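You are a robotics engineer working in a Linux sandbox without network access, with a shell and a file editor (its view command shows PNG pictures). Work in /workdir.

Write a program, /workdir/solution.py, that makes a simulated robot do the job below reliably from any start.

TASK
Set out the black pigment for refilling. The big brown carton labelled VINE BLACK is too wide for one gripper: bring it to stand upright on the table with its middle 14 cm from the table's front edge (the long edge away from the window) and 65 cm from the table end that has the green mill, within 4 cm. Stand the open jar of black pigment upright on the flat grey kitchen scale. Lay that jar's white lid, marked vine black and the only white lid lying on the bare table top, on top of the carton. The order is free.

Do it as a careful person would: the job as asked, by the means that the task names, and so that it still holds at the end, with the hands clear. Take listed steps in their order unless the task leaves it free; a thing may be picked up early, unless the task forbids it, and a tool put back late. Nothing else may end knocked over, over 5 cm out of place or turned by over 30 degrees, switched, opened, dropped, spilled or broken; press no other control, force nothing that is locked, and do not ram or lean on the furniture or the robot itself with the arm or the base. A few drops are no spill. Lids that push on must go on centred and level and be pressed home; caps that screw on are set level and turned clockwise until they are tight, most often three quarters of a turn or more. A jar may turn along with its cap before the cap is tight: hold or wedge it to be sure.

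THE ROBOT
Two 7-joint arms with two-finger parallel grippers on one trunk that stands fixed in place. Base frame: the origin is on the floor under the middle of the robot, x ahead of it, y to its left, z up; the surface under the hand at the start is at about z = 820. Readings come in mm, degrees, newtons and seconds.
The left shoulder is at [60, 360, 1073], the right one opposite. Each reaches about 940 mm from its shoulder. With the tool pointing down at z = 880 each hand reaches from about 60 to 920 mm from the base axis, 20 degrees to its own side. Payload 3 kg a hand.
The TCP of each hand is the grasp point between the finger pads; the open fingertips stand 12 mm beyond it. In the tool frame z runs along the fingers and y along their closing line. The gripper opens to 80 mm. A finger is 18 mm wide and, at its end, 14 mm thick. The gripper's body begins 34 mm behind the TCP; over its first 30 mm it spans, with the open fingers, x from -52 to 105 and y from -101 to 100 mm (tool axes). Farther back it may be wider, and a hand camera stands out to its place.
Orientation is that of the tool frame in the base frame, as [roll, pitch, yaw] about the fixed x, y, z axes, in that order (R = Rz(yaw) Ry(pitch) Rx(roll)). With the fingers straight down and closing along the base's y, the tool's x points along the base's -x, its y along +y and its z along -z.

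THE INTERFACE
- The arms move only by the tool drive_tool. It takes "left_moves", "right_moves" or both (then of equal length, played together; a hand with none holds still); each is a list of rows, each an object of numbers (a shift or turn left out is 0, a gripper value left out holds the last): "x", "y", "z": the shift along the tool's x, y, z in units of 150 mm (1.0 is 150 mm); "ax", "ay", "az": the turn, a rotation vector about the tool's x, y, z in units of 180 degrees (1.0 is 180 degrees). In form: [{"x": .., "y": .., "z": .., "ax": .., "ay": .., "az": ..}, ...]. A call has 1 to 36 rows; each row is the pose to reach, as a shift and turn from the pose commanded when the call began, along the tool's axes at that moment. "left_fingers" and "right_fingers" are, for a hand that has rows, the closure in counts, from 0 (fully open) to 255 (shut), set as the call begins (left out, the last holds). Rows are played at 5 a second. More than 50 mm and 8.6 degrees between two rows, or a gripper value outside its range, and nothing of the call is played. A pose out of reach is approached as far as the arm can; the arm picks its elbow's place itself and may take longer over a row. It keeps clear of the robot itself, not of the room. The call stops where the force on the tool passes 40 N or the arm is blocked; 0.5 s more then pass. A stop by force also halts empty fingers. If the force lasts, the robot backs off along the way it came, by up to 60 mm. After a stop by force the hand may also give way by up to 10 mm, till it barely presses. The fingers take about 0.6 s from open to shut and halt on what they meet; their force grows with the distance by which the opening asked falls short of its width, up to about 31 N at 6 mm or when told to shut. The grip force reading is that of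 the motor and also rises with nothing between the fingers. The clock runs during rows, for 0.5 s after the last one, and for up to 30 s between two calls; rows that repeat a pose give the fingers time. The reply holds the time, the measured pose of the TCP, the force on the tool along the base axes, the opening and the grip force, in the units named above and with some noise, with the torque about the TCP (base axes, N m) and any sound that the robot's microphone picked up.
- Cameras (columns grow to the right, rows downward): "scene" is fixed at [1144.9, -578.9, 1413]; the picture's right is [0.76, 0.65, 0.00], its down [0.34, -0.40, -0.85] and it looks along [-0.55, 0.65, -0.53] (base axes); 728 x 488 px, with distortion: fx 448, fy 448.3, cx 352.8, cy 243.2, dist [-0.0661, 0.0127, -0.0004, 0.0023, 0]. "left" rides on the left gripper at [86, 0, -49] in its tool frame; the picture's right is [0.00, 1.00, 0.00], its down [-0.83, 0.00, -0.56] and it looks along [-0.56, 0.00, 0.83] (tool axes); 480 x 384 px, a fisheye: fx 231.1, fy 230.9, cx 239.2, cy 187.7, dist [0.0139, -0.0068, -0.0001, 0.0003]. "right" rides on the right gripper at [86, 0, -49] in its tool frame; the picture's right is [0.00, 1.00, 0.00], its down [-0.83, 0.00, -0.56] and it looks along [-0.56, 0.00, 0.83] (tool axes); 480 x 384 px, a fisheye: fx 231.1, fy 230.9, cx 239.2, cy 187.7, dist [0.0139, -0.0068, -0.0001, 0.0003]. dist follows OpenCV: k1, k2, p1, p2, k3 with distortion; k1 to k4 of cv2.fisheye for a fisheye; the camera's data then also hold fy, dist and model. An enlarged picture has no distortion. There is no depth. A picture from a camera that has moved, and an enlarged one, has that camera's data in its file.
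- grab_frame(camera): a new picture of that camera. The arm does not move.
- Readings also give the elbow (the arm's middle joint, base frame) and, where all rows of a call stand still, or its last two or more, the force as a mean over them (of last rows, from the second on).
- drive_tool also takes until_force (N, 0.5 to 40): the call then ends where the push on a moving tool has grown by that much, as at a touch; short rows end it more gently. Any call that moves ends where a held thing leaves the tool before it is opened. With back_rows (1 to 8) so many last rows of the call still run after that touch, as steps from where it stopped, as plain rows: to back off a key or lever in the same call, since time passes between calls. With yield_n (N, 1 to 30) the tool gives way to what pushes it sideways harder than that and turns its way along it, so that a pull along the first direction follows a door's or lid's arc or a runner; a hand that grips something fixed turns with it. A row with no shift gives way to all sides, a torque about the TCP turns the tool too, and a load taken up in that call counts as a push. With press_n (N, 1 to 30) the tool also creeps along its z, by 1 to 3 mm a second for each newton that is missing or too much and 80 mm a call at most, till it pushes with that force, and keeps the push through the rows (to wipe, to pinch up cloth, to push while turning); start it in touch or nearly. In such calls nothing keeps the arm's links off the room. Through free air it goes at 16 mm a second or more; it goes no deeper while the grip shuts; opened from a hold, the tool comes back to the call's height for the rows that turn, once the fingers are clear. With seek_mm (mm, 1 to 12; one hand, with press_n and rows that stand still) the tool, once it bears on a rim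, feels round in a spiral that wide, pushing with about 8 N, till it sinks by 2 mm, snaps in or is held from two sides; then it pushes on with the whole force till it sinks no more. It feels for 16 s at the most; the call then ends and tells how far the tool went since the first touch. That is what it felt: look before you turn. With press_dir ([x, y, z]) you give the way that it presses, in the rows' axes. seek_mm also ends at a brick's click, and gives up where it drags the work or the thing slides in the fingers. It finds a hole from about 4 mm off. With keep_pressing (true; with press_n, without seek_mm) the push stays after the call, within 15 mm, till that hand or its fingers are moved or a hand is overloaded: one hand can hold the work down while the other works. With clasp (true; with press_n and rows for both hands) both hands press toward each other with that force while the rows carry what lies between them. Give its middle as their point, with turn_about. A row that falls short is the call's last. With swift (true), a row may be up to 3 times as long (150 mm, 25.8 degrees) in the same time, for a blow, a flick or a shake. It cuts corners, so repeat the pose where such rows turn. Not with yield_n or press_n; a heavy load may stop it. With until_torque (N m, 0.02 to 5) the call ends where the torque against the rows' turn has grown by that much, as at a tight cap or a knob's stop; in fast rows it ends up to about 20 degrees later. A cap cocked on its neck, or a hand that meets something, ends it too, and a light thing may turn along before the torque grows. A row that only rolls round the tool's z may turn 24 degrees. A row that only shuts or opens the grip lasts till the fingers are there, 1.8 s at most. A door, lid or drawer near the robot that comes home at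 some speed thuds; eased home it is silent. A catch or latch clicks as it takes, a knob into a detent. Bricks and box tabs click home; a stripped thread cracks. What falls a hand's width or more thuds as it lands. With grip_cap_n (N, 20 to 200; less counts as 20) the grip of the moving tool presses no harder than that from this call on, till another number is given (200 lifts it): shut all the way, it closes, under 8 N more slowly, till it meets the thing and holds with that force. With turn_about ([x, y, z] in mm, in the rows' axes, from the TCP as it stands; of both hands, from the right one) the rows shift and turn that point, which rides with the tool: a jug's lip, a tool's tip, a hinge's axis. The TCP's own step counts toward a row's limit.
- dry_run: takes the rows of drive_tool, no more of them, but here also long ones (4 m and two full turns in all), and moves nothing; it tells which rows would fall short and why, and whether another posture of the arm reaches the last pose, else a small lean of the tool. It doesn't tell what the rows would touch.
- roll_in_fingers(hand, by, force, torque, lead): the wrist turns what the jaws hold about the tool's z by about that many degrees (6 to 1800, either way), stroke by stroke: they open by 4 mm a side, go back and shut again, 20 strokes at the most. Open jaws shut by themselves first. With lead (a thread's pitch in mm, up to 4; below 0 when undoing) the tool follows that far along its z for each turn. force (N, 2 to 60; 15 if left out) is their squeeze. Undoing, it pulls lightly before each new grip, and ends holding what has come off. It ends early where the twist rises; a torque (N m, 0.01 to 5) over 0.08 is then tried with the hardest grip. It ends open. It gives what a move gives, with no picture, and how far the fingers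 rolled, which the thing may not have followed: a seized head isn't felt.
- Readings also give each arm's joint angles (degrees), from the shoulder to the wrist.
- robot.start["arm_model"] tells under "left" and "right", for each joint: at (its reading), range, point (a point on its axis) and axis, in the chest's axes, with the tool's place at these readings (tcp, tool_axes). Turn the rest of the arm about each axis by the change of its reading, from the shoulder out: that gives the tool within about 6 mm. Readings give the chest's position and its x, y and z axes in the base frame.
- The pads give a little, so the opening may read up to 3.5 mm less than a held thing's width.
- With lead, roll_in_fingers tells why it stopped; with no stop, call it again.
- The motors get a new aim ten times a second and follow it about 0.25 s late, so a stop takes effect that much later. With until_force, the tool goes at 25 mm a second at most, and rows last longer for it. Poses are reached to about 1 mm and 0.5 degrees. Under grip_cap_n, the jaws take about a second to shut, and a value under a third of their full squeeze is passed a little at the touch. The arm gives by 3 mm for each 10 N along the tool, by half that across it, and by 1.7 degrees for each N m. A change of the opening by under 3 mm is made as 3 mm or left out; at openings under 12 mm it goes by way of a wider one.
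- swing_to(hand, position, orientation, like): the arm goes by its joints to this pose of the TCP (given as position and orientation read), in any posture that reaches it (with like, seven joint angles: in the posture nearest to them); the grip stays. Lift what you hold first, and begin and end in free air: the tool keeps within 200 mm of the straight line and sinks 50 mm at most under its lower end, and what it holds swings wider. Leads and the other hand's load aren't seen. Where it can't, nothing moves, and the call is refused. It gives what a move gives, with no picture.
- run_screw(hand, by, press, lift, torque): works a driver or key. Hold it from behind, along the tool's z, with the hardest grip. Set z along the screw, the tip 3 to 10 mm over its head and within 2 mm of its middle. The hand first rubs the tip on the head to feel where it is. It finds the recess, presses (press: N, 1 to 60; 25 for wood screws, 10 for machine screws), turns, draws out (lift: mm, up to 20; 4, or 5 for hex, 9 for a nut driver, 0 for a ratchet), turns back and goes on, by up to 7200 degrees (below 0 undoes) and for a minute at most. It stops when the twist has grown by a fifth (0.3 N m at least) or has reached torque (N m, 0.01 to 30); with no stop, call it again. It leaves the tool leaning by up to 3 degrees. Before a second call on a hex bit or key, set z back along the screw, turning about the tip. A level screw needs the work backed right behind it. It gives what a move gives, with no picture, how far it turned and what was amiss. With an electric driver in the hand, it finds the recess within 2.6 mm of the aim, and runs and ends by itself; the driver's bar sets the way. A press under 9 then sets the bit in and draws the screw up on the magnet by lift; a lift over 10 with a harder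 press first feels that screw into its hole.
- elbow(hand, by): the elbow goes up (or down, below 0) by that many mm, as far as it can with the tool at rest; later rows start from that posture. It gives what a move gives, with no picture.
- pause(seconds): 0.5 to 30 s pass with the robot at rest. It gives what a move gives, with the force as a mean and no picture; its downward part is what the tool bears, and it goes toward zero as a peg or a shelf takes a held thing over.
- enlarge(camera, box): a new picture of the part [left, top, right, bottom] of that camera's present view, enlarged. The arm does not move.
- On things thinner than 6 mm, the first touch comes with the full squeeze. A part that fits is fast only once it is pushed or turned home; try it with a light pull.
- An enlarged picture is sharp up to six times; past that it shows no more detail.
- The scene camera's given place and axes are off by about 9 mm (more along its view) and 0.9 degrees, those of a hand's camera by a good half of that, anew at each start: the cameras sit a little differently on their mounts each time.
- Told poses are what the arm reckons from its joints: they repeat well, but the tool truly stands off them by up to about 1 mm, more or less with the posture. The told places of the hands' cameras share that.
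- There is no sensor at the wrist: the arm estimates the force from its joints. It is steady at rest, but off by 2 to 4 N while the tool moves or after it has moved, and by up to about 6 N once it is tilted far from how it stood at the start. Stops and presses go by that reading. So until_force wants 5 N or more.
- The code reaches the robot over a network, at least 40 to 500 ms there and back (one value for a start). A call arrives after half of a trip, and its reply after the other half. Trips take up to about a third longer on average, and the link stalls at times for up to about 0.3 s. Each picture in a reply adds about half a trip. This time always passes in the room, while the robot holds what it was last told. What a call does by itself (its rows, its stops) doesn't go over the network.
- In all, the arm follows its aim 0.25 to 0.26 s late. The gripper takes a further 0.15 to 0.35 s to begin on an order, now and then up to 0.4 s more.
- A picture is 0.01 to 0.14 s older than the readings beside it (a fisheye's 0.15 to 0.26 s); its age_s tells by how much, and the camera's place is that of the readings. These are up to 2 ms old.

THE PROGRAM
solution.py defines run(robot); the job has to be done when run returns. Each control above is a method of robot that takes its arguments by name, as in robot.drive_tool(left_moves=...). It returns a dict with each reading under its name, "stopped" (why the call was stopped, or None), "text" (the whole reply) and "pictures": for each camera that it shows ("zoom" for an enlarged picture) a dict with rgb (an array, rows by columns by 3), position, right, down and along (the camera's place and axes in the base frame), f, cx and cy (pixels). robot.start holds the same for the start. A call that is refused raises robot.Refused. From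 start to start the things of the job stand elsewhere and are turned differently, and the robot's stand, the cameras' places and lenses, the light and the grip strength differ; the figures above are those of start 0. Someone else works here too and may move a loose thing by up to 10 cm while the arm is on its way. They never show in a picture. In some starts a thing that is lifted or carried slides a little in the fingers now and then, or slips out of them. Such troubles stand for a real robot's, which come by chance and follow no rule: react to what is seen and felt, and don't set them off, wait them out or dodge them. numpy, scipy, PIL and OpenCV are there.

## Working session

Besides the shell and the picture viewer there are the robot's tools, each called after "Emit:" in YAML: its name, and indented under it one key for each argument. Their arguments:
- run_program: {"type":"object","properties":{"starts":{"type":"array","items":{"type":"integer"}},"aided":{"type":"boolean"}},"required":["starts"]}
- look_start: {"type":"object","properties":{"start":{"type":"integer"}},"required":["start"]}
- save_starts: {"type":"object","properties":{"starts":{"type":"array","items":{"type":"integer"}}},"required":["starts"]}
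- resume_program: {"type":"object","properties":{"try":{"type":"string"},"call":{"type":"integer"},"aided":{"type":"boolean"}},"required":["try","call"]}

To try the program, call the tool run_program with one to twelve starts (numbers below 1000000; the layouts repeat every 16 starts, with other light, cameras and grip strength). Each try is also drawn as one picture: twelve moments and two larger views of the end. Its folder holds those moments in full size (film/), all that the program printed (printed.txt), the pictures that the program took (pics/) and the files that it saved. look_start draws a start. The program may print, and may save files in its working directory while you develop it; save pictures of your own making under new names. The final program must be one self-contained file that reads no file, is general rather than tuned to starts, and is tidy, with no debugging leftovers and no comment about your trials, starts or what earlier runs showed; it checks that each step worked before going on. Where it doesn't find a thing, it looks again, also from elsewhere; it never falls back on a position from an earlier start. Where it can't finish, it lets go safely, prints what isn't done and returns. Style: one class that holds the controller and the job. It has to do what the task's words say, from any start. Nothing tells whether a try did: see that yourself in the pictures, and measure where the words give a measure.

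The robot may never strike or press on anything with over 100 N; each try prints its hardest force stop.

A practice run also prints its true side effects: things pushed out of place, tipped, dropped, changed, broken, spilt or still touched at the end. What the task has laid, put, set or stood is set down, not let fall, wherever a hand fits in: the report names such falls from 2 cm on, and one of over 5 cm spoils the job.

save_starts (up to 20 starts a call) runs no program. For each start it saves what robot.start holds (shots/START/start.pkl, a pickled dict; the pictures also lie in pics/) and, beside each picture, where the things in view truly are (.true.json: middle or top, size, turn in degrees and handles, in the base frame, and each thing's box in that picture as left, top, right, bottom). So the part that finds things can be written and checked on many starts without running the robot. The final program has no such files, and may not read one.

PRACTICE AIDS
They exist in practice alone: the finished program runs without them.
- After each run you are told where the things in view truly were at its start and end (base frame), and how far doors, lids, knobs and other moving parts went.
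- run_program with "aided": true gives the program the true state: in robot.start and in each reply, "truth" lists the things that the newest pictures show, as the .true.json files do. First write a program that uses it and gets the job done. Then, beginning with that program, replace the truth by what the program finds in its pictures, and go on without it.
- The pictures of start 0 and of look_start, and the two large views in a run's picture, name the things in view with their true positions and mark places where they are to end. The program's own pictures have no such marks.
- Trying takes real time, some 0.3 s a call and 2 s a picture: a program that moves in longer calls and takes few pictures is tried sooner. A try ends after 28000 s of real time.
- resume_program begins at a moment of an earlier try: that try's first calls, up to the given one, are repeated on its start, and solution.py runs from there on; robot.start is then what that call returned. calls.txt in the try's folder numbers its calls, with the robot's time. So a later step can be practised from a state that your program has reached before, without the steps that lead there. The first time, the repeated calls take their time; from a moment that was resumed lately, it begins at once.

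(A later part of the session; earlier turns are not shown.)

```bash
cd /workdir; sed -n 1,420p dev/f_job.py
```

```text
# ---------------------------------------------------------------- the robot and its job

class PigmentJob:
    """Looks over the table, does the first part of the job that is still open, and looks again, until all is done.

    A step that goes amiss raises RuntimeError; the hands then let go and the next look decides how to go on.
    """

    def __init__(self, robot):
        self.robot = robot
        self.readings = robot.start
        self.arm = {hand: make_arm(robot.start, hand) for hand in HANDS}
        self.mount_error = {hand: np.zeros(6) for hand in HANDS}
        self.table_z = TABLE_Z
        self.corner = self.carton = self.scale = self.jar = self.lid = None
        self.other_jars = []
        self.tried_grasps, self.tried_clasps = [], []

    # ------------------------------------------------------------ moving

    def pose(self, hand):
        return np.array(self.readings[f"{hand}_position"], float), turn("xyz", self.readings[f"{hand}_orientation"])

    def opening(self, hand):
        return self.readings[f"{hand}_width"]

    def rows(self, paths):
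        """The rows of drive_tool for a list of poses for each hand."""
        moves = {}
        for hand, path in paths.items():
            tcp, axes = self.pose(hand)
            steps = [[*((there - tcp) @ axes / 150), *(Rotation.from_matrix(axes.T @ turned).as_rotvec() / np.pi)]
                     for there, turned in path]
            moves[f"{hand}_moves"] = [dict(zip(("x", "y", "z", "ax", "ay", "az"), map(float, step))) for step in steps]
        return moves

    def drive(self, paths, **options):
        """Plays lists of poses and tells why they were stopped, if they were."""
        for first in range(0, max(map(len, paths.values())), MAX_ROWS):
            part = {hand: path[first:first + MAX_ROWS] for hand, path in paths.items()}
            self.readings = self.robot.drive_tool(**self.rows(part), **options)
            if self.readings["stopped"]:
                return self.readings["stopped"]
            if any(length(self.pose(hand)[0] - path[-1][0]) > 25 for hand, path in part.items()):
                return "a hand fell short of its pose"
        return None

    def in_reach(self, paths):
        return "every row is in reach" in self.robot.dry_run(**self.rows(paths))["text"]

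    @staticmethod
    def paced(ways, speed, spin=33.0, eased=True):
        """Poses, one for each row, along ways given as functions of 0 to 1; speeds are per second."""
        needed = 1.0
        for way in ways.values():
            marks = [way(share) for share in np.linspace(0, 1, 13)]
            for (tcp, axes), (there, turned) in zip(marks, marks[1:]):
                angle = np.degrees(Rotation.from_matrix(axes.T @ turned).magnitude())
                needed = max(needed, 12 * max(length(there - tcp) / speed, angle / spin) / ROW_TIME)
        pace = np.ones(int(np.ceil(needed)))
        if eased:
            pace = np.convolve(pace, np.ones(5))
        shares = [*(np.cumsum(pace) / pace.sum()), 1.0]
        return {hand: [way(share) for share in shares] for hand, way in ways.items()}

    def straight_way(self, hand, there, turned=None):
        tcp, axes = self.pose(hand)
        spin = np.zeros(3) if turned is None else Rotation.from_matrix(turned @ axes.T).as_rotvec()
        return lambda share: (tcp + share * (there - tcp), Rotation.from_rotvec(share * spin).as_matrix() @ axes)

    def glide(self, goals, speed, **options):
        """Drives hands straight to poses (a place and, if they are to change, the axes); tells why they were stopped."""
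        ways = {hand: self.straight_way(hand, *goal) for hand, goal in goals.items()}
        return self.drive(self.paced(ways, speed), **options)

    def move(self, goals, speed, **options):
        """Takes hands to poses through what ought to be free air; one light touch may be the force reading's noise."""
        for _ in range(2):
            stopped = self.glide(goals, speed, **options)
            if all(length(self.pose(hand)[0] - goal[0]) < 6 for hand, goal in goals.items()) and not stopped:
                return
            if stopped and "as was asked" not in stopped:
                break
        raise RuntimeError(stopped or "a hand fell short of its pose")

    def rise(self, hands):
        level = self.table_z + TRAVEL_HEIGHT
        low = {hand: (at_height(self.pose(hand)[0], level),) for hand in hands if self.pose(hand)[0][2] < level - 20}
        if low:
            self.glide(low, 150)
        if any(self.pose(hand)[0][2] < level - 50 for hand in hands):
            raise RuntimeError("a hand could not rise")

    def postures(self, hand, paths):
        """An arm's postures along equally long lists of poses: one posture for each step, with a row for each list."""
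        arm, postures = self.arm[hand], []
        for poses in zip(*paths):
            tcp, axes = (np.array(part) for part in zip(*poses))
            joints = postures[-1].joints if postures else plain_joints(arm, tcp, axes)
            postures.append(reach_for(arm, joints, tcp, axes))
        return postures

    def swing(self, hand, pose):
        """Takes an empty hand to a pose that lies above everything in its way, into the posture that plans count on."""
        self.rise([hand])
        self.readings = self.robot.swing_to(
            hand=hand, position=pose[0].tolist(), like=self.postures(hand, [[pose]])[0].joints[0].tolist(),
            orientation=Rotation.from_matrix(pose[1]).as_euler("xyz", degrees=True).tolist())
        if self.readings["stopped"]:
            raise RuntimeError(self.readings["stopped"])

    def make_way_for(self, hand):
        """Draws the other hand back to its own side, its camera toward the work."""
        other = HANDS[1 - HANDS.index(hand)]
        side = self.arm[other].side
        aside = np.array([480.0, side * 440.0, self.table_z + 360])
        if length(self.pose(other)[0] - aside) > 20:
            self.swing(other, (aside, tool_axes(-side * 90, 10)))

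    def swing_both(self, poses):
        self.rise(HANDS)
        try:
            self.swing("left", poses["left"])
        except self.robot.Refused:
            self.make_way_for("left")
            self.swing("left", poses["left"])
        self.swing("right", poses["right"])

    def set_fingers(self, hands, opening):
        closure = {f"{hand}_fingers": int(round(255 * (1 - opening / FULL_OPENING))) for hand in hands}
        self.drive({hand: [self.pose(hand)] * 6 for hand in hands}, **closure)

    def touch_down(self, hand, lowest):
        """Lowers a hand till it meets the same resistance twice, and tells whether it did above the height lowest."""
        touched = np.inf
        for _ in range(6):
            way = self.straight_way(hand, at_height(self.pose(hand)[0], lowest))
            stopped = self.drive(self.paced({hand: way}, 9, eased=False), until_force=6)
            if not stopped or "as was asked" not in stopped:
                return False
            if touched - self.pose(hand)[0][2] < 1.0:
                return True
            touched = self.pose(hand)[0][2]
        return False

    # ------------------------------------------------------------ looking

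    def view_of(self, hand, picture):
        return make_view(hand, picture, *self.pose(hand), self.opening(hand), self.mount_error[hand])

    def look(self, hands=HANDS):
        self.readings = self.robot.pause(seconds=0.5)
        return [self.view_of(hand, self.robot.grab_frame(camera=hand)["pictures"][hand]) for hand in hands]

    def look_from(self, poses):
        try:
            self.swing_both({hand: (np.array([x, y, self.table_z + height]), tool_axes(yaw, lean))
                             for hand, (x, y, height, yaw, lean) in zip(HANDS, poses)})
        except (RuntimeError, self.robot.Refused) as trouble:
            print(f"Looking from where the hands got to: {trouble}")
        return self.look()

    def survey(self):
        """Calibrates the hand cameras on the table top and finds the table's edges."""
        views = [self.view_of(hand, self.robot.start["pictures"][hand]) for hand in HANDS]
        for looks in (EDGE_LOOKS + WORK_LOOKS[:2], MORE_EDGE_LOOKS):
            for poses in looks:
                views += self.look_from(poses)
            for _ in range(2):
                self.mount_error, self.table_z = calibrate(views, self.table_z)
            self.corner = find_table_corner(views, self.table_z)
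            if self.corner:
                break
        return views

    def support_at(self, xy):
        """The carton or the scale if it is at that place, else None for the table."""
        return next((block for block in (self.carton, self.scale) if block and side_gap(block, xy) < 0), None)

    def find_resting(self, finder, views, area, blocks):
        """What a finder sees on the table and on top of blocks."""
        things = [thing for thing in finder(views, area, self.table_z) if self.support_at(thing.xy) is None]
        for block in filter(None, blocks):
            on_top = finder(views, square(block.xy, length(block.size[:2]) / 2), top_of(block))
            things += [thing for thing in on_top if self.support_at(thing.xy) is block]
        return things

    def take_stock(self, views):
        """Finds the things of the job in views and tells whether all were seen."""
        area = (250.0, -560.0, 1040.0, 720.0)
        self.carton = find_carton(views, area, self.table_z)
        self.scale = find_scale(views, area, self.table_z)
        jars = self.find_resting(find_jars, views, area, [self.scale])
        self.jar = blackest(jars)
        self.other_jars = [jar for jar in jars if jar is not self.jar]
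        self.lid = clearest(self.find_resting(find_lids, views, area, [self.scale, self.carton]), 0.35)
        return all((self.carton, self.scale, self.jar, self.lid))

    def look_round(self):
        """Looks over the work from two places, and from more while something is missing."""
        views = self.look_from(WORK_LOOKS[0])
        for poses in WORK_LOOKS[1:]:
            views += self.look_from(poses)
            if self.take_stock(views):
                return

    def obstacles(self, but):
        things = [self.carton, self.scale, self.jar, self.lid, *self.other_jars]
        return [thing for thing in things if thing and thing is not but]

    def from_front(self, xy):
        return (xy - self.corner.xy) @ heading(self.corner.yaw)

    def strain(self, hand, posture, things):
        """How near each row of a posture comes to the joints' ends, to the table and to things."""
        balls = arm_balls(self.arm[hand], posture)
        room = np.minimum(clearance(balls, things), (balls[..., 2] - balls[..., 3]).min(axis=1) - self.table_z)
        return tightness(posture.spare, 1, 4) + tightness(room, 4, 7)

    # ------------------------------------------------------------ the carton

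    def carton_goal(self):
        return self.corner.xy + FROM_FRONT * heading(self.corner.yaw) + FROM_END * heading(self.corner.yaw + 90)

    def clasp_poses(self, clasp, xy, gap, height=CLASP_HEIGHT):
        """Both hands' poses at a gap from straddling two opposite upright edges of the carton, standing at xy."""
        bisector = clasp.yaw + clasp.edge
        edge = turn("z", clasp.yaw)[:2, :2] @ (np.sign(heading(clasp.edge)) * CARTON[:2] / 2)
        tips = edge + gap * heading(bisector) - CLASP_OPENING / 2 * heading(bisector - clasp.skew)
        offset = tips + 14 * heading(bisector + clasp.skew)
        return {hand: (at_height(xy + side * offset, self.table_z + height),
                       tool_axes(bisector + clasp.skew + 90 * (side - 1), -clasp.lean))
                for hand, side in zip(HANDS, (1, -1))}

    def clasp_paths(self, clasp):
        first, last = clasp.places[0], clasp.places[-1]
        steps = [(first, CLASP_GAP, TRAVEL_HEIGHT), (first, CLASP_GAP), *((xy, 0) for xy in clasp.places),
                 (last, CLASP_GAP), (last, CLASP_GAP, TRAVEL_HEIGHT)]
        poses = [self.clasp_poses(clasp, *step) for step in steps]
        return {hand: [pose[hand] for pose in poses] for hand in HANDS}

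    def carton_route(self):
        """Places along a way for the carton, no more than one call's carry apart."""
        things = [thing for thing in self.obstacles(self.carton) if self.support_at(thing.xy) is not self.carton]
        route = plan_route(self.carton.xy, self.carton_goal(), lambda xy: np.min(
            [self.from_front(xy) + 20] + [side_gap(thing, xy) for thing in things], axis=0) - length(CARTON[:2]) / 2)
        places = [route[0]]
        for first, second in zip(route, route[1:]):
            places += list(np.linspace(first, second, int(length(second - first) / 125) + 2)[1:])
        return places

    def plan_clasp(self):
        """Which edges to clasp, how to skew and lean the hands, and the places that the carry goes through."""
        places, clasps = self.carton_route(), []
        for edge, skew, lean in product((45, 135, 225, 315), (0, -12, 12, -24, 24), (76, 62, 50)):
            askew = abs(wrap(self.carton.yaw + edge + skew - 90))
            cost = (76 - lean) / 10 + askew / 30 + abs(skew) / 20 + 2 * self.tried_clasps.count((edge, skew, lean))
            if askew < 70:
                clasps.append(SimpleNamespace(yaw=self.carton.yaw, edge=edge, skew=skew, lean=lean, places=places, cost=cost))
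        costs, paths = np.array([clasp.cost for clasp in clasps]), [self.clasp_paths(clasp) for clasp in clasps]
        for hand in HANDS:
            postures = self.postures(hand, [path[hand] for path in paths])
            costs += np.max([self.strain(hand, posture, self.obstacles(self.carton)) for posture in postures], axis=0)
        if np.isinf(costs.min()):
            raise RuntimeError("the hands cannot reach round the carton")
        clasps[costs.argmin()].cost = costs.min()
        return clasps[costs.argmin()]

    def confirm_carton(self, within=12.0):
        """Makes sure that the carton still stands where it was seen, and takes its place anew."""
        seen = find_carton(self.look(), square(self.carton.xy, 240), self.table_z, self.carton)
        if not seen or length(seen.xy - self.carton.xy) > within or abs(wrap(seen.yaw - self.carton.yaw, 180)) > within / 3:
            raise RuntimeError("the carton is not where it was")
        return seen.xy

    def hand_gap(self):
        return length(self.pose("left")[0] - self.pose("right")[0])

    def upward_force(self):
        return sum(self.readings[f"{hand}_force"][2] for hand in HANDS)

    def between_hands(self):
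        return (self.pose("left")[0] + self.pose("right")[0]) / 2

    def move_clasped(self, offset, force=CLASP_FORCE):
        goals = {hand: (self.pose(hand)[0] + offset,) for hand in HANDS}
        stopped = self.glide(goals, 28, clasp=True, press_n=force)
        if stopped:
            raise RuntimeError(stopped)

    def carry_carton(self, clasp):
        """Clasps the carton, carries it just over the table and stands it down."""
        unloaded = self.upward_force()
        for force in (8, CLASP_FORCE):
            self.move_clasped(np.zeros(3), force)
        gap, touching = self.hand_gap(), self.clasp_poses(clasp, clasp.places[0], 0)
        if abs(gap - length(touching["left"][0] - touching["right"][0])) > 12:
            raise RuntimeError("the hands did not meet the carton's edges")
        self.move_clasped(CLASP_LIFT * UP)
        for xy in clasp.places[1:]:
            self.move_clasped(at_height(xy - self.between_hands()[:2], 0.0))
            if abs(self.hand_gap() - gap) > 8 or unloaded - self.upward_force() < 8:
                print("The carton has slid down between the hands.")
                break
        for _ in range(int(CLASP_LIFT / 4) + 1):
            if unloaded - self.upward_force() < 3:
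                break
            self.move_clasped(-4 * UP)
        self.move_clasped(np.zeros(3), 3)

    def set_out_carton(self):
        clasp = self.plan_clasp()
        self.tried_clasps.append((clasp.edge, clasp.skew, clasp.lean))
        self.swing_both(self.clasp_poses(clasp, self.carton.xy, CLASP_GAP, TRAVEL_HEIGHT))
        if not self.in_reach(self.clasp_paths(clasp)):
            raise RuntimeError("the arms would fall short")
        xy = self.confirm_carton()
        try:
            self.move(self.clasp_poses(clasp, xy, CLASP_GAP), 50, until_force=10)
            xy = self.confirm_carton()
            self.set_fingers(HANDS, CLASP_OPENING)
            self.move(self.clasp_poses(clasp, xy, 10), 40, until_force=8)
            self.carry_carton(clasp)
        finally:
            middle = self.between_hands()
            self.glide(self.clasp_poses(clasp, middle[:2], CLASP_GAP, middle[2] - self.table_z), 30)
            self.rise(HANDS)
            self.set_fingers(HANDS, FULL_OPENING)

    # ------------------------------------------------------------ the jar and the lid

    def grasp_pose(self, grasp, xy, floor):
        """The hand's pose with the grasped thing resting at xy; the last joint stays as it is from place to place."""
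        yaw = bearing(xy - self.arm[grasp.hand].points[0, :2]) + grasp.twist
        return at_height(xy, floor + grasp.height), tool_axes(yaw, grasp.lean)

    def entry_pose(self, grasp, xy):
        """The hand's pose at the height of travel over xy, drawn in as far as that height demands."""
        shoulder = self.arm[grasp.hand].points[0, :2]
        nearer = shoulder + (xy - shoulder) * min(1.0, HIGH_REACH / length(xy - shoulder))
        return self.grasp_pose(grasp, nearer, self.table_z + TRAVEL_HEIGHT - grasp.height)

    def rate_grasps(self, hand, thing, target, floor):
        """The grasps with which a hand might take a thing to the target, each with a cost for how awkward it is."""
        grasps = []
        for twist, lean, opening in product(range(0, 360, 10), (0, -8, 8, -16, 16, -24), (FULL_OPENING, 68.0)):
            tips = 12 * np.cos(np.radians(lean)) + 9 * abs(np.sin(np.radians(lean)))
            cost = abs(lean) / 10 + max(lean, 0) / 20 + (FULL_OPENING - opening) / 10
            cost += sum(4 * np.exp(-(wrap(twist - tried.twist) / 25) ** 2 - ((lean - tried.lean) / 12) ** 2)
                        for tried in self.tried_grasps if tried.hand == hand)
            grasps.append(SimpleNamespace(hand=hand, twist=twist, lean=lean, opening=opening, cost=cost,
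                                          height=max(thing.height - 21, tips + 1.5)))
        stations = ((thing.xy, thing.floor + LOOK_GAP), (thing.xy, thing.floor), (thing.xy, floor + CARRY_GAP),
                    (target, floor))
        entry, *postures = self.postures(hand, [
            [self.entry_pose(grasp, thing.xy), *(self.grasp_pose(grasp, *station) for station in stations)]
            for grasp in grasps])
        strains, squeezes = [tightness(entry.spare, 1, 2)], []
        for (xy, level), posture in zip(stations, postures):
            things = [other for other in self.obstacles(thing)
                      if top_of(other) > self.table_z + 100 or side_gap(other, xy) < 150]
            beside = [other for other in things if top_of(other) > level + 3]
            strains.append(self.strain(hand, posture, things))
            squeezes.append(tightness(clearance(finger_balls(posture, [grasp.opening for grasp in grasps]), beside), -2, 4))
        for grasp, cost in zip(grasps, np.max(strains, axis=0) + np.max(squeezes, axis=0)):
            grasp.cost += cost
        return grasps

    def plan_grasp(self, thing, target, floor):
        """The best grasp with which one hand can take a thing to the target, or None."""
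        hands = [hand for hand in HANDS if length([thing.xy, target] - self.arm[hand].points[0, :2]).max() < 900]
        grasps = [grasp for hand in hands for grasp in self.rate_grasps(hand, thing, target, floor)]
        return min((grasp for grasp in grasps if np.isfinite(grasp.cost)), key=lambda grasp: grasp.cost, default=None)

    def sight(self, hand, thing):
        """Where the jar or the lid now is, as seen by the hand over it."""
        views, area = self.look([hand]), square(thing.xy, 60)
        if thing is self.jar:
            seen = blackest(find_jars(views, area, thing.floor))
        else:
            seen = clearest(find_lids(views, area, thing.floor), 0.25)
        if not seen or length(seen.xy - thing.xy) > 8:
            raise RuntimeError("it is not where it was")
        return seen.xy

    def holds(self, grasp, thing):
        return -5.5 < self.opening(grasp.hand) - 2 * thing.radius < 4

    def pick_up(self, grasp, thing):
        """Comes down on a thing, looking at it twice on the way, and shuts the fingers on it."""
        hand = grasp.hand
        if grasp.opening < FULL_OPENING:
            self.set_fingers([hand], grasp.opening)
        sightings = []
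        for hover in (LOOK_GAP, 50 + 2.5 * max(grasp.lean, 0)):
            self.move({hand: self.grasp_pose(grasp, thing.xy, thing.floor + hover)}, 120)
            sightings.append(self.sight(hand, thing))
        self.move({hand: self.grasp_pose(grasp, np.mean(sightings, axis=0), thing.floor + 38)}, 60)
        self.move({hand: self.grasp_pose(grasp, np.mean(sightings, axis=0), thing.floor)}, 22, until_force=7)
        self.set_fingers([hand], 0)
        if not self.holds(grasp, thing):
            raise RuntimeError("the fingers did not close on it")

    def carry(self, grasp, thing, stations):
        """Takes the held thing through stations (xy, height of its foot)."""
        for xy, level in stations:
            self.move({grasp.hand: self.grasp_pose(grasp, xy, level)}, 90)
            if not self.holds(grasp, thing):
                raise RuntimeError("it has slipped in the fingers")

    def set_down(self, grasp):
        """Stands whatever the hand holds on what lies under it, lets go and rises."""
        hand = grasp.hand
        if 5 < self.opening(hand) < grasp.opening - 5:
            support = self.support_at(self.pose(hand)[0][:2])
            rest = (top_of(support) if support else self.table_z) + grasp.height
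            self.touch_down(hand, rest - 8)
        self.set_fingers([hand], grasp.opening)
        tcp = self.pose(hand)[0]
        self.glide({hand: (at_height(tcp, max(tcp[2] + 30, self.table_z + 150)),)}, 90)
```

```bash
cd /workdir; sed -n '421,$p' dev/f_job.py
```

```text
        self.glide({hand: self.entry_pose(grasp, tcp[:2])}, 150)
        if grasp.opening < FULL_OPENING:
            self.set_fingers([hand], FULL_OPENING)

    def take(self, grasp, thing, stations):
        self.make_way_for(grasp.hand)
        self.tried_grasps.append(grasp)
        self.swing(grasp.hand, self.entry_pose(grasp, thing.xy))
        if not self.in_reach({grasp.hand: [self.grasp_pose(grasp, *station)
                                           for station in [(thing.xy, thing.floor), *stations][:MAX_ROWS]]}):
            raise RuntimeError("the arm would fall short")
        try:
            self.pick_up(grasp, thing)
            self.carry(grasp, thing, [(self.pose(grasp.hand)[0][:2], stations[0][1]), *stations[1:]])
            self.tried_grasps.clear()
        finally:
            self.set_down(grasp)

    def relay_place(self):
        """A free place on the table, near the scale, where one hand can leave the jar for the other."""
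        places = grid((350, -300, 850, 500), 15).reshape(-1, 2)
        margins = [self.from_front(places) - 80, side_gap(self.carton, places) - 105]
        margins += [side_gap(thing, places) - 55 for thing in self.obstacles(self.jar)]
        cost = tightness(np.min(margins, axis=0), 0, 12) + (length(places - self.jar.xy) + 1.5 * length(places - self.scale.xy)) / 50
        for hand in HANDS:
            upright = SimpleNamespace(hand=hand, twist=0, lean=0, height=JAR_HEIGHT / 2)
            paths = [[self.grasp_pose(upright, xy, self.table_z + gap) for gap in (LOOK_GAP, 0)] for xy in places]
            cost += np.max([self.strain(hand, posture, [self.carton]) for posture in self.postures(hand, paths)], axis=0)
        return places[cost.argmin()] if np.isfinite(cost.min()) else self.jar.xy

    def jar_stations(self, grasp, target):
        """A low way for the open jar that goes round the other things instead of over them."""
        arm, things = self.arm[grasp.hand], [thing for thing in self.obstacles(self.jar) if thing is not self.scale]
        shoulder = arm.points[0, :2]
        reach = length([self.jar.xy, target] - shoulder).max() + 30
        posture, = self.postures(grasp.hand, [[self.grasp_pose(grasp, self.jar.xy, self.table_z + CARRY_GAP)]])
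        bulk = arm_balls(arm, posture)[0]
        load = np.vstack([[*posture.tcp[0], JAR_RADIUS], on_tool(posture, [(0, 33, 0, 14), (0, -33, 0, 14)])[0]])

        def room(places):
            swings = turn("z", bearing(places - shoulder)[:, None] - bearing(self.jar.xy - shoulder))[:, :2, :2]
            gaps = [self.from_front(places) - 60, reach - length(places - shoulder)]
            for balls, others in ((load, things), (bulk, [self.carton])):
                moved = np.tile(balls, (len(places), 1, 1))
                moved[..., :2] = places[:, None] + (balls[:, :2] - self.jar.xy) @ swings.transpose(0, 2, 1)
                gaps.append(clearance(moved, others))
            return np.min(gaps, axis=0)

        def level(xy):
            return self.table_z + CARRY_GAP + SCALE[2] * (side_gap(self.scale, xy) < 60)

        route = plan_route(self.jar.xy, target, room)
        stations = [(route[0], level(route[0]))]
        for first, second in zip(route, route[1:]):
            places = np.linspace(first, second, int(length(second - first) / 5) + 2)
            for before, after in zip(places, places[1:]):
                if level(before) != level(after):
                    stations += [(before, level(before)), (before, level(after))]
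            stations.append((second, level(second)))
        return stations

    def set_out_jar(self):
        """Takes the jar to the scale or, if no hand reaches both, to where the other hand can take it on."""
        target = self.scale.xy
        grasp = self.plan_grasp(self.jar, target, top_of(self.scale))
        if not grasp or grasp.cost > RELAY_COST:
            relay = self.relay_place()
            easier = length(relay - self.jar.xy) > 40 and self.plan_grasp(self.jar, relay, self.table_z)
            if easier and (not grasp or easier.cost + RELAY_COST < grasp.cost):
                grasp, target = easier, relay
        if not grasp:
            raise RuntimeError("no hand can get at the jar")
        self.take(grasp, self.jar, self.jar_stations(grasp, target))

    def set_out_lid(self):
        grasp = self.plan_grasp(self.lid, self.carton.xy, top_of(self.carton))
        if not grasp:
            raise RuntimeError("no hand can get at the lid")
        over = top_of(self.carton) + CARRY_GAP
        self.take(grasp, self.lid, [(self.lid.xy, over + 10), (self.carton.xy, over)])

    # ------------------------------------------------------------ the job

    def open_parts(self):
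        """The parts of the job that the last look did not show done, as (name, step, what the step needs)."""
        def rests_on(thing, block, margin):
            return thing and block and thing.floor > self.table_z and side_gap(block, thing.xy) < -margin

        parts = (
            ("the carton at its place", self.set_out_carton, (self.corner, self.carton),
             self.corner and self.carton and length(self.carton.xy - self.carton_goal()) < 20),
            ("the lid on the carton", self.set_out_lid, (self.carton, self.lid),
             rests_on(self.lid, self.carton, 22)),
            ("the jar on the scale", self.set_out_jar, (self.corner, self.carton, self.scale, self.jar),
             rests_on(self.jar, self.scale, 55)))
        return [part[:3] for part in parts if not part[3]]

    def work(self, tries=8):
        if not self.take_stock(self.survey()):
            self.look_round()
        tried = []
        while True:
            ready = [(name, step) for name, step, needs in self.open_parts() if all(needs) and tried.count(name) < tries]
            if not ready:
                break
            name, step = ready[0]
            tried.append(name)
            try:
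                step()
            except (RuntimeError, self.robot.Refused) as trouble:
                print(f"Setback with {name}: {trouble}")
            self.look_round()
        left_open = [name for name, _, _ in self.open_parts()]
        print("Not done: " + "; ".join(left_open) if left_open else "Done.")


def run(robot):
    PigmentJob(robot).work()
```

```bash
cd /workdir; cat dev/c_table.py dev/d_things.py
```

```text
# ---------------------------------------------------------------- the table

def table_grain(view, z):
    """A view's fine texture laid out on the workspace at the height z, and where it can be trusted."""
    points = at_height(grid(WORKSPACE, MAP_STEP), z)
    shade, seen = sample(view, points, np.log(blur(view.rgb.mean(axis=2), 0.6) + 12))
    seen = ndimage.binary_erosion(seen & (steepness(view, points) > 0.55), iterations=3)
    return (blur(shade, 0.8) - blur(shade, 2.2)) * seen, seen


def match_grain(first, second, patch=9, search=11, stride=16):
    """Pairs of places at which two laid-out views show the same bit of table."""
    reach = patch + search
    usable = ndimage.minimum_filter(first[1], 2 * patch + 1, mode="constant")
    usable &= ndimage.minimum_filter(second[1], 2 * reach + 1, mode="constant")
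    pairs = []
    for i, j in np.argwhere(usable[::stride, ::stride]) * stride:
        score = cv2.matchTemplate(second[0][i - reach:i + reach + 1, j - reach:j + reach + 1],
                                  first[0][i - patch:i + patch + 1, j - patch:j + patch + 1], cv2.TM_CCOEFF_NORMED)
        a, b = np.unravel_index(score.argmax(), score.shape)
        if score[a, b] < 0.7 or not (0 < a < 2 * search and 0 < b < 2 * search):
            continue
        fine = [(lo - hi) / (2 * (lo - 2 * mid + hi) - 1e-9) for lo, mid, hi in
                (score[a - 1:a + 2, b], score[a, b - 1:b + 2])]
        pairs.append([[i, j], [i + a - search + fine[0], j + b - search + fine[1]]])
    return np.reshape(pairs, (-1, 2, 2)) * MAP_STEP + WORKSPACE[:2]


def calibrate(views, z):
    """The mount errors of both hand cameras and the table's height that make the views agree on the table."""
    grains = [table_grain(view, z) for view in views]
    links = []
    for a, b in combinations(range(len(views)), 2):
        pairs = match_grain(grains[a], grains[b])
        if len(pairs):
            links.append([(views[k], camera_rays(views[k], project(views[k], at_height(pairs[:, side], z))))
                          for side, k in enumerate((a, b))])
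    spread = np.array([4.0, 4.0, 4.0, 0.5, 0.5, 0.5] * 2 + [3.0])

    def misfit(unknown):
        for view in views:
            mount_camera(view, unknown[:6] if view.hand == "left" else unknown[6:12])
        gaps = [np.subtract(*(hit_level(view.position, rays @ view.axes.T, TABLE_Z + unknown[12])
                              for view, rays in link)).ravel() for link in links]
        return np.concatenate(gaps + [unknown / spread])

    best = least_squares(misfit, np.zeros(13), loss="soft_l1", x_scale=spread).x
    best = least_squares(misfit, best, loss="cauchy", f_scale=0.8, x_scale=spread).x
    misfit(best)
    return {"left": best[:6], "right": best[6:12]}, TABLE_Z + best[12]


def table_agreement(views, z):
    """For each cell of the workspace, how well the views agree: high on bare table, 0 off it, NaN where unseen."""
    grains = [table_grain(view, z) for view in views]
    total, count = np.zeros((2,) + grains[0][0].shape)
    for a, b in combinations(range(len(views)), 2):
        if length(views[a].position - views[b].position) > 70:
            (first, first_seen), (second, second_seen) = grains[a], grains[b]
            total += 2 * first * second / (first ** 2 + second ** 2 + 2e-4)
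            count += first_seen & second_seen
    return np.where(count > 0, total / np.maximum(count, 1), np.nan)


def find_edge(places, agreement, angles, band=40):
    """The table edge whose inward normal is one of the angles, as (angle, offset), or None if none is clear."""
    on_table = agreement - 0.22
    best = None
    for angle in angles:
        depth = places @ heading(angle)
        beyond = np.cumsum(np.bincount(np.round(depth - depth.min()).astype(int), on_table))
        if best is None or beyond.min() < best[0]:
            best = (beyond.min(), angle, depth.min() + beyond.argmin() + 0.5)
    _, angle, offset = best
    depth = places @ heading(angle) - offset
    outside, inside = agreement[(depth < 0) & (depth > -band)], agreement[(depth > 0) & (depth < band)]
    if min(len(outside), len(inside)) < 1000 or inside.mean() - outside.mean() < 0.2:
        return None
    return angle, offset + MAP_STEP  # the texture filter smears the table outward by this much


def find_table_corner(views, z):
    """The front corner at the mill's end, which is to the robot's right, and the way in from the front edge."""
    agreement = table_agreement(views, z)
    seen = np.isfinite(agreement)
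    places, agreement = grid(WORKSPACE, MAP_STEP)[seen], agreement[seen]
    front = find_edge(places, agreement, np.arange(-15, 15.1, 0.25))
    if front is None:
        return None
    strip = np.abs(places @ heading(front[0]) - front[1] - 160) < 150
    end = find_edge(places[strip], agreement[strip], [front[0] + 90])
    if end is None:
        return None
    return SimpleNamespace(xy=front[1] * heading(front[0]) + end[1] * heading(end[0]), yaw=front[0])


# ---------------------------------------------------------------- the things

def log_colours(view):
    """Log colours of a view, relative to its middling brightness and to the tint of its grey and white parts."""
    colours = np.log(blur(view.rgb, 0.7) + 10)
    lit = colours[::3, ::3][view.rgb[::3, ::3].min(axis=2) > 25]
    warmth = lit[:, 0] - lit[:, 2]
    low, high = np.percentile(warmth, (5, 25))
    tint = lit[(warmth >= low) & (warmth <= high)].mean(axis=0)
    return colours - (tint - tint.mean()) - np.median(colours[view.free > 0])


def ramp(values, low, high):
    return np.clip((values - low) / (high - low), 0, 1)


def roughness(view):
    shade = np.log(view.rgb.mean(axis=2) + 10)
    return np.sqrt(blur((blur(shade, 0.9) - blur(shade, 1.8)) ** 2, 1.5))


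def peaks(score, places, least, apart):
    """The local maxima of a score above a limit, best first, as (xy, score)."""
    found = []
    cells = np.argwhere((score > least) & (score == ndimage.maximum_filter(score, 5)))
    for cell in sorted(map(tuple, cells), key=lambda cell: -score[cell]):
        if all(length(places[cell] - xy) > apart for xy, _ in found):
            found.append((places[cell], float(score[cell])))
    return found


def mouth_contrast(views, places, floor, mouth=21.0, inner=25.5, fill=22.0):
    """How much each place looks like an open jar standing at the height floor, and the colour in it.

    The pigment shows where the mouth and the pigment's surface overlap, and the glass round it is lighter.
    """
    spokes = heading(np.arange(0, 360, 22.5)).T
    contrast = np.zeros(places.shape[:-1] + (len(spokes),))
    colour, total = np.zeros(places.shape[:-1] + (3,)), np.zeros(places.shape[:-1])
    rim = floor + JAR_HEIGHT
    for view in views:
        weight = ramp(steepness(view, at_height(places, rim)), 0.5, 1.0) ** 2 * sample(view, at_height(places, rim))[1]
        near = weight > 0.01
        if not near.any():
            continue
        shrink = (view.position[2] - rim) / (view.position[2] - floor - fill)
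        shift = (view.position[:2] - places[near]) * (1 - shrink)
        offset = length(shift)[:, None] + 1e-6
        middle = shift / offset * (mouth + np.maximum(-mouth, offset - inner * shrink)) / 2
        border = np.inf
        for centre, radius in ((-middle, mouth), (shift - middle, inner * shrink)):
            along = centre @ spokes.T
            border = np.minimum(border, along + np.sqrt(np.maximum(radius ** 2 - length(centre)[:, None] ** 2 + along ** 2, 0)))
        colours = log_colours(view)
        (core, _), (inside, _), (outside, seen) = (
            sample(view, at_height((places[near] + middle)[:, None] + reach[..., None] * spokes, rim), colours)
            for reach in (border / 2, border - 2.5, border + 2.3 + offset / 12))
        weight = weight[near] * seen.all(axis=1)
        contrast[near] += weight[:, None] * (outside.min(axis=2) - inside.min(axis=2))
        colour[near] += weight[:, None] * core.mean(axis=1)
        total[near] += weight
    total = total[..., None] + 1e-6
    return contrast / total, colour / total


def find_jars(views, area, floor):
    """The open jars that stand at the height floor; the lower a jar's tone, the blacker its pigment."""
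    def rate(places):
        contrast, colour = mouth_contrast(views, places, floor)
        return np.sort(contrast, axis=-1)[..., 1:8].mean(axis=-1), contrast.mean(axis=-1), colour

    places = grid(area, 2.5)
    rough = peaks(rate(places)[0], places, 0.06, 1.75 * JAR_RADIUS)[:70]
    if not rough:
        return []
    places = np.array([grid(square(xy, 3), 0.5).reshape(-1, 2) for xy, _ in rough])
    jars = []
    for nearby, all_round, overall, colour in zip(places, *rate(places)):
        best = overall.argmax()
        pale = colour[best].max() > 0.55
        if all_round[best] > (0.08 if pale else 0.25):
            jars.append(SimpleNamespace(xy=nearby[best], floor=floor, radius=JAR_RADIUS, height=JAR_HEIGHT,
                                        score=all_round[best], tone=colour[best].max() + np.ptp(colour[best])))
    return jars


def blackest(jars):
    return min((jar for jar in jars if jar.tone < -0.55 and jar.score > 0.5), key=lambda jar: jar.tone, default=None)


def find_lids(views, area, floor):
    """The white discs of the lid's size that lie at the height floor with nothing white round them."""
    spokes = heading(np.arange(0, 360, 22.5)).T
    top = floor + LID_HEIGHT

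    def rate(places):
        marks, total = np.zeros(places.shape[:-1] + (3,)), np.zeros(places.shape[:-1])
        for view in views:
            middles = at_height(places, top)
            weight = ramp(steepness(view, middles), 0.35, 1.0) ** 2 * sample(view, middles)[1]
            near = weight > 0.01
            if not near.any():
                continue
            wall = (view.position[:2] - places[near]) * LID_HEIGHT / (view.position[2] - floor)
            outline = LID_RADIUS + np.maximum(wall @ spokes.T, 0)
            whiteness = log_colours(view).min(axis=2)
            (inside, _), (outside, seen), (around, _) = (
                sample(view, at_height(places[near][:, None] + reach[..., None] * spokes, top), whiteness)
                for reach in (np.full_like(outline, LID_RADIUS - 2.5), outline + 3, outline + 16))
            weight = weight[near] * seen.all(axis=1)
            rim = np.sort(inside - outside, axis=1)
            apart = np.median(inside, axis=1) - np.sort(around, axis=1)[:, -5:].mean(axis=1)
            marks[near] += weight[:, None] * np.column_stack([rim[:, 1:8].mean(axis=1), rim.mean(axis=1), apart])
            total[near] += weight
        return marks / (total[..., None] + 1e-6)

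    places = grid(area, 3.0)
    lids = []
    for xy, _ in peaks(rate(places)[..., 0], places, 0.2, LID_RADIUS)[:8]:
        nearby = grid(square(xy, 4), 0.5).reshape(-1, 2)
        marks = rate(nearby)
        best = marks[:, 1] > 0.97 * marks[:, 1].max()
        rim, _, apart = marks[best].mean(axis=0)
        lids.append(SimpleNamespace(xy=nearby[best].mean(axis=0), floor=floor, radius=LID_RADIUS, height=LID_HEIGHT,
                                    score=min(rim, apart)))
    return lids


def clearest(things, least):
    return max((thing for thing in things if thing.score > least), key=lambda thing: thing.score, default=None)


def outline_steps(view, image, poses, size, floor, spread):
    """How an image falls off across the outline of an upright block, for poses (x, y, yaw), and where that shows."""
    signs = np.array([s for s in product((-1, 0, 1), repeat=3) if np.count_nonzero(s) == 2])
    runs = 1 - np.abs(signs)
    local = (signs[:, None] + np.linspace(-0.8, 0.8, 9)[:, None] * runs[:, None]) * size / 2
    axes, middles = turn("z", poses[:, 2:]), at_height(poses, floor + size[2] / 2)
    eye = np.einsum("kij,ki->kj", axes, view.position - middles)
    on_outline = (eye[:, None] * signs > size / 2).sum(axis=2) == 1
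    offsets = np.einsum("kij,epj->kepi", axes, local)
    sight = middles[:, None, None] + offsets - view.position
    outward = np.cross(np.einsum("kij,ej->kei", axes, runs)[:, :, None], sight)
    reach = spread * np.hypot(length(sight), 250) / view.focal[0]
    outward *= (np.sign((outward * offsets).sum(axis=-1)) * reach / (length(outward) + 1e-9))[..., None]
    (inside, seen_in), (outside, seen_out) = (sample(view, view.position + sight + side * outward, image)
                                              for side in (-1, 1))
    seen = seen_in & seen_out & on_outline[..., None]
    return (inside - outside).reshape(len(poses), -1), seen.reshape(len(poses), -1)


def guess_blocks(views, area, size, floor, likeness, step=4.0):
    """Poses (x, y, yaw) at which the views look like an upright block of a known size, best first."""
    places = grid(area, step)
    tops = at_height(places, floor + size[2])
    votes, count = np.zeros((2,) + places.shape[:2])
    for view in views:
        image = likeness(view)
        (top, seen), (foot, foot_seen) = sample(view, tops, image), sample(view, at_height(places, floor), image)
        weight = seen * ramp(steepness(view, tops), 0.15, 0.6)
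        votes, count = votes + weight * top * (1 - 0.3 * foot_seen * (1 - foot)), count + weight
    votes = ((votes / (count + 0.2)) ** 2).astype(np.float32)
    cells = grid(square((0, 0), step * np.ceil(length(size[:2]) / 2 / step + 8)), step)
    guesses, poses = [], []
    for yaw in range(0, 180, 5):
        beyond = (np.abs(cells @ turn("z", yaw)[:2, :2]) - size[:2] / 2).max(axis=2)
        top, margin = beyond < 0, (beyond > 0) & (beyond < 20)
        fit = cv2.filter2D(votes, -1, top / top.sum() - 0.6 * margin / margin.sum(), borderType=cv2.BORDER_CONSTANT)
        guesses += [(score, np.array([*xy, yaw])) for xy, score in peaks(fit, places, max(0.1, fit.max() / 2), 60)[:3]]
    for _, pose in sorted(guesses, key=lambda guess: -guess[0]):
        if all(length((pose - other)[:2]) > 40 or abs(wrap(pose[2] - other[2], 180)) > 25 for other in poses):
            poses.append(pose)
    return poses


def fit_block(views, guesses, size, floor, tint):
    """The block whose outline fits the views best from one of the guessed poses, or None.

    Its score is the share of the outline at which the tint (weights of the log colours) does fall off.
    """
    images = [log_colours(view) @ tint for view in views]
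    nudges = np.array(list(product((0, -1, 1), repeat=3))) * [1, 1, 0.7]
    blocks = []
    for pose in guesses:
        for spread, stride in ((7, 4), (3, 2), (1.8, 0.7)):
            for _ in range(8):
                steps, seen = (np.hstack(part) for part in zip(*(
                    outline_steps(view, image, pose + stride * nudges, size, floor, spread)
                    for view, image in zip(views, images))))
                best = ((np.tanh(steps / 0.5) * seen).sum(axis=1) / (seen.sum(axis=1) + 5)).argmax()
                pose = pose + stride * nudges[best]
                if best == 0:
                    break
        score = (seen[best] & (steps[best] > 0.1)).sum() / (seen[best].sum() + 5)
        blocks.append(SimpleNamespace(xy=pose[:2], yaw=wrap(pose[2], 180), size=size, floor=floor, score=score))
    return clearest(blocks, 0.65)


def find_carton(views, area, floor, last_seen=None):
    def likeness(view):
        return ramp(log_colours(view) @ [1, 0, -1], 0.3, 0.45) * ramp(-roughness(view), -0.03, -0.015)

    guesses = guess_blocks(views, area, CARTON, floor, likeness)[:8]
    if last_seen:
        guesses.append(np.array([*last_seen.xy, last_seen.yaw]))
    return fit_block(views, guesses, CARTON, floor, [1.0, 0.25, -1.0])


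def find_scale(views, area, floor):
    def likeness(view):
        return ramp(-np.ptp(log_colours(view), axis=2), -0.25, -0.15) * ramp(-roughness(view), -0.022, -0.01)

    plate = np.array([*SCALE[:2], 2.0])
    under = floor + SCALE[2] - plate[2]
    scale = fit_block(views, guess_blocks(views, area, plate, under, likeness)[:6], plate, under, [-2.0, 0.0, 3.0])
    if scale:
        scale.size, scale.floor = SCALE, floor
    return scale
```

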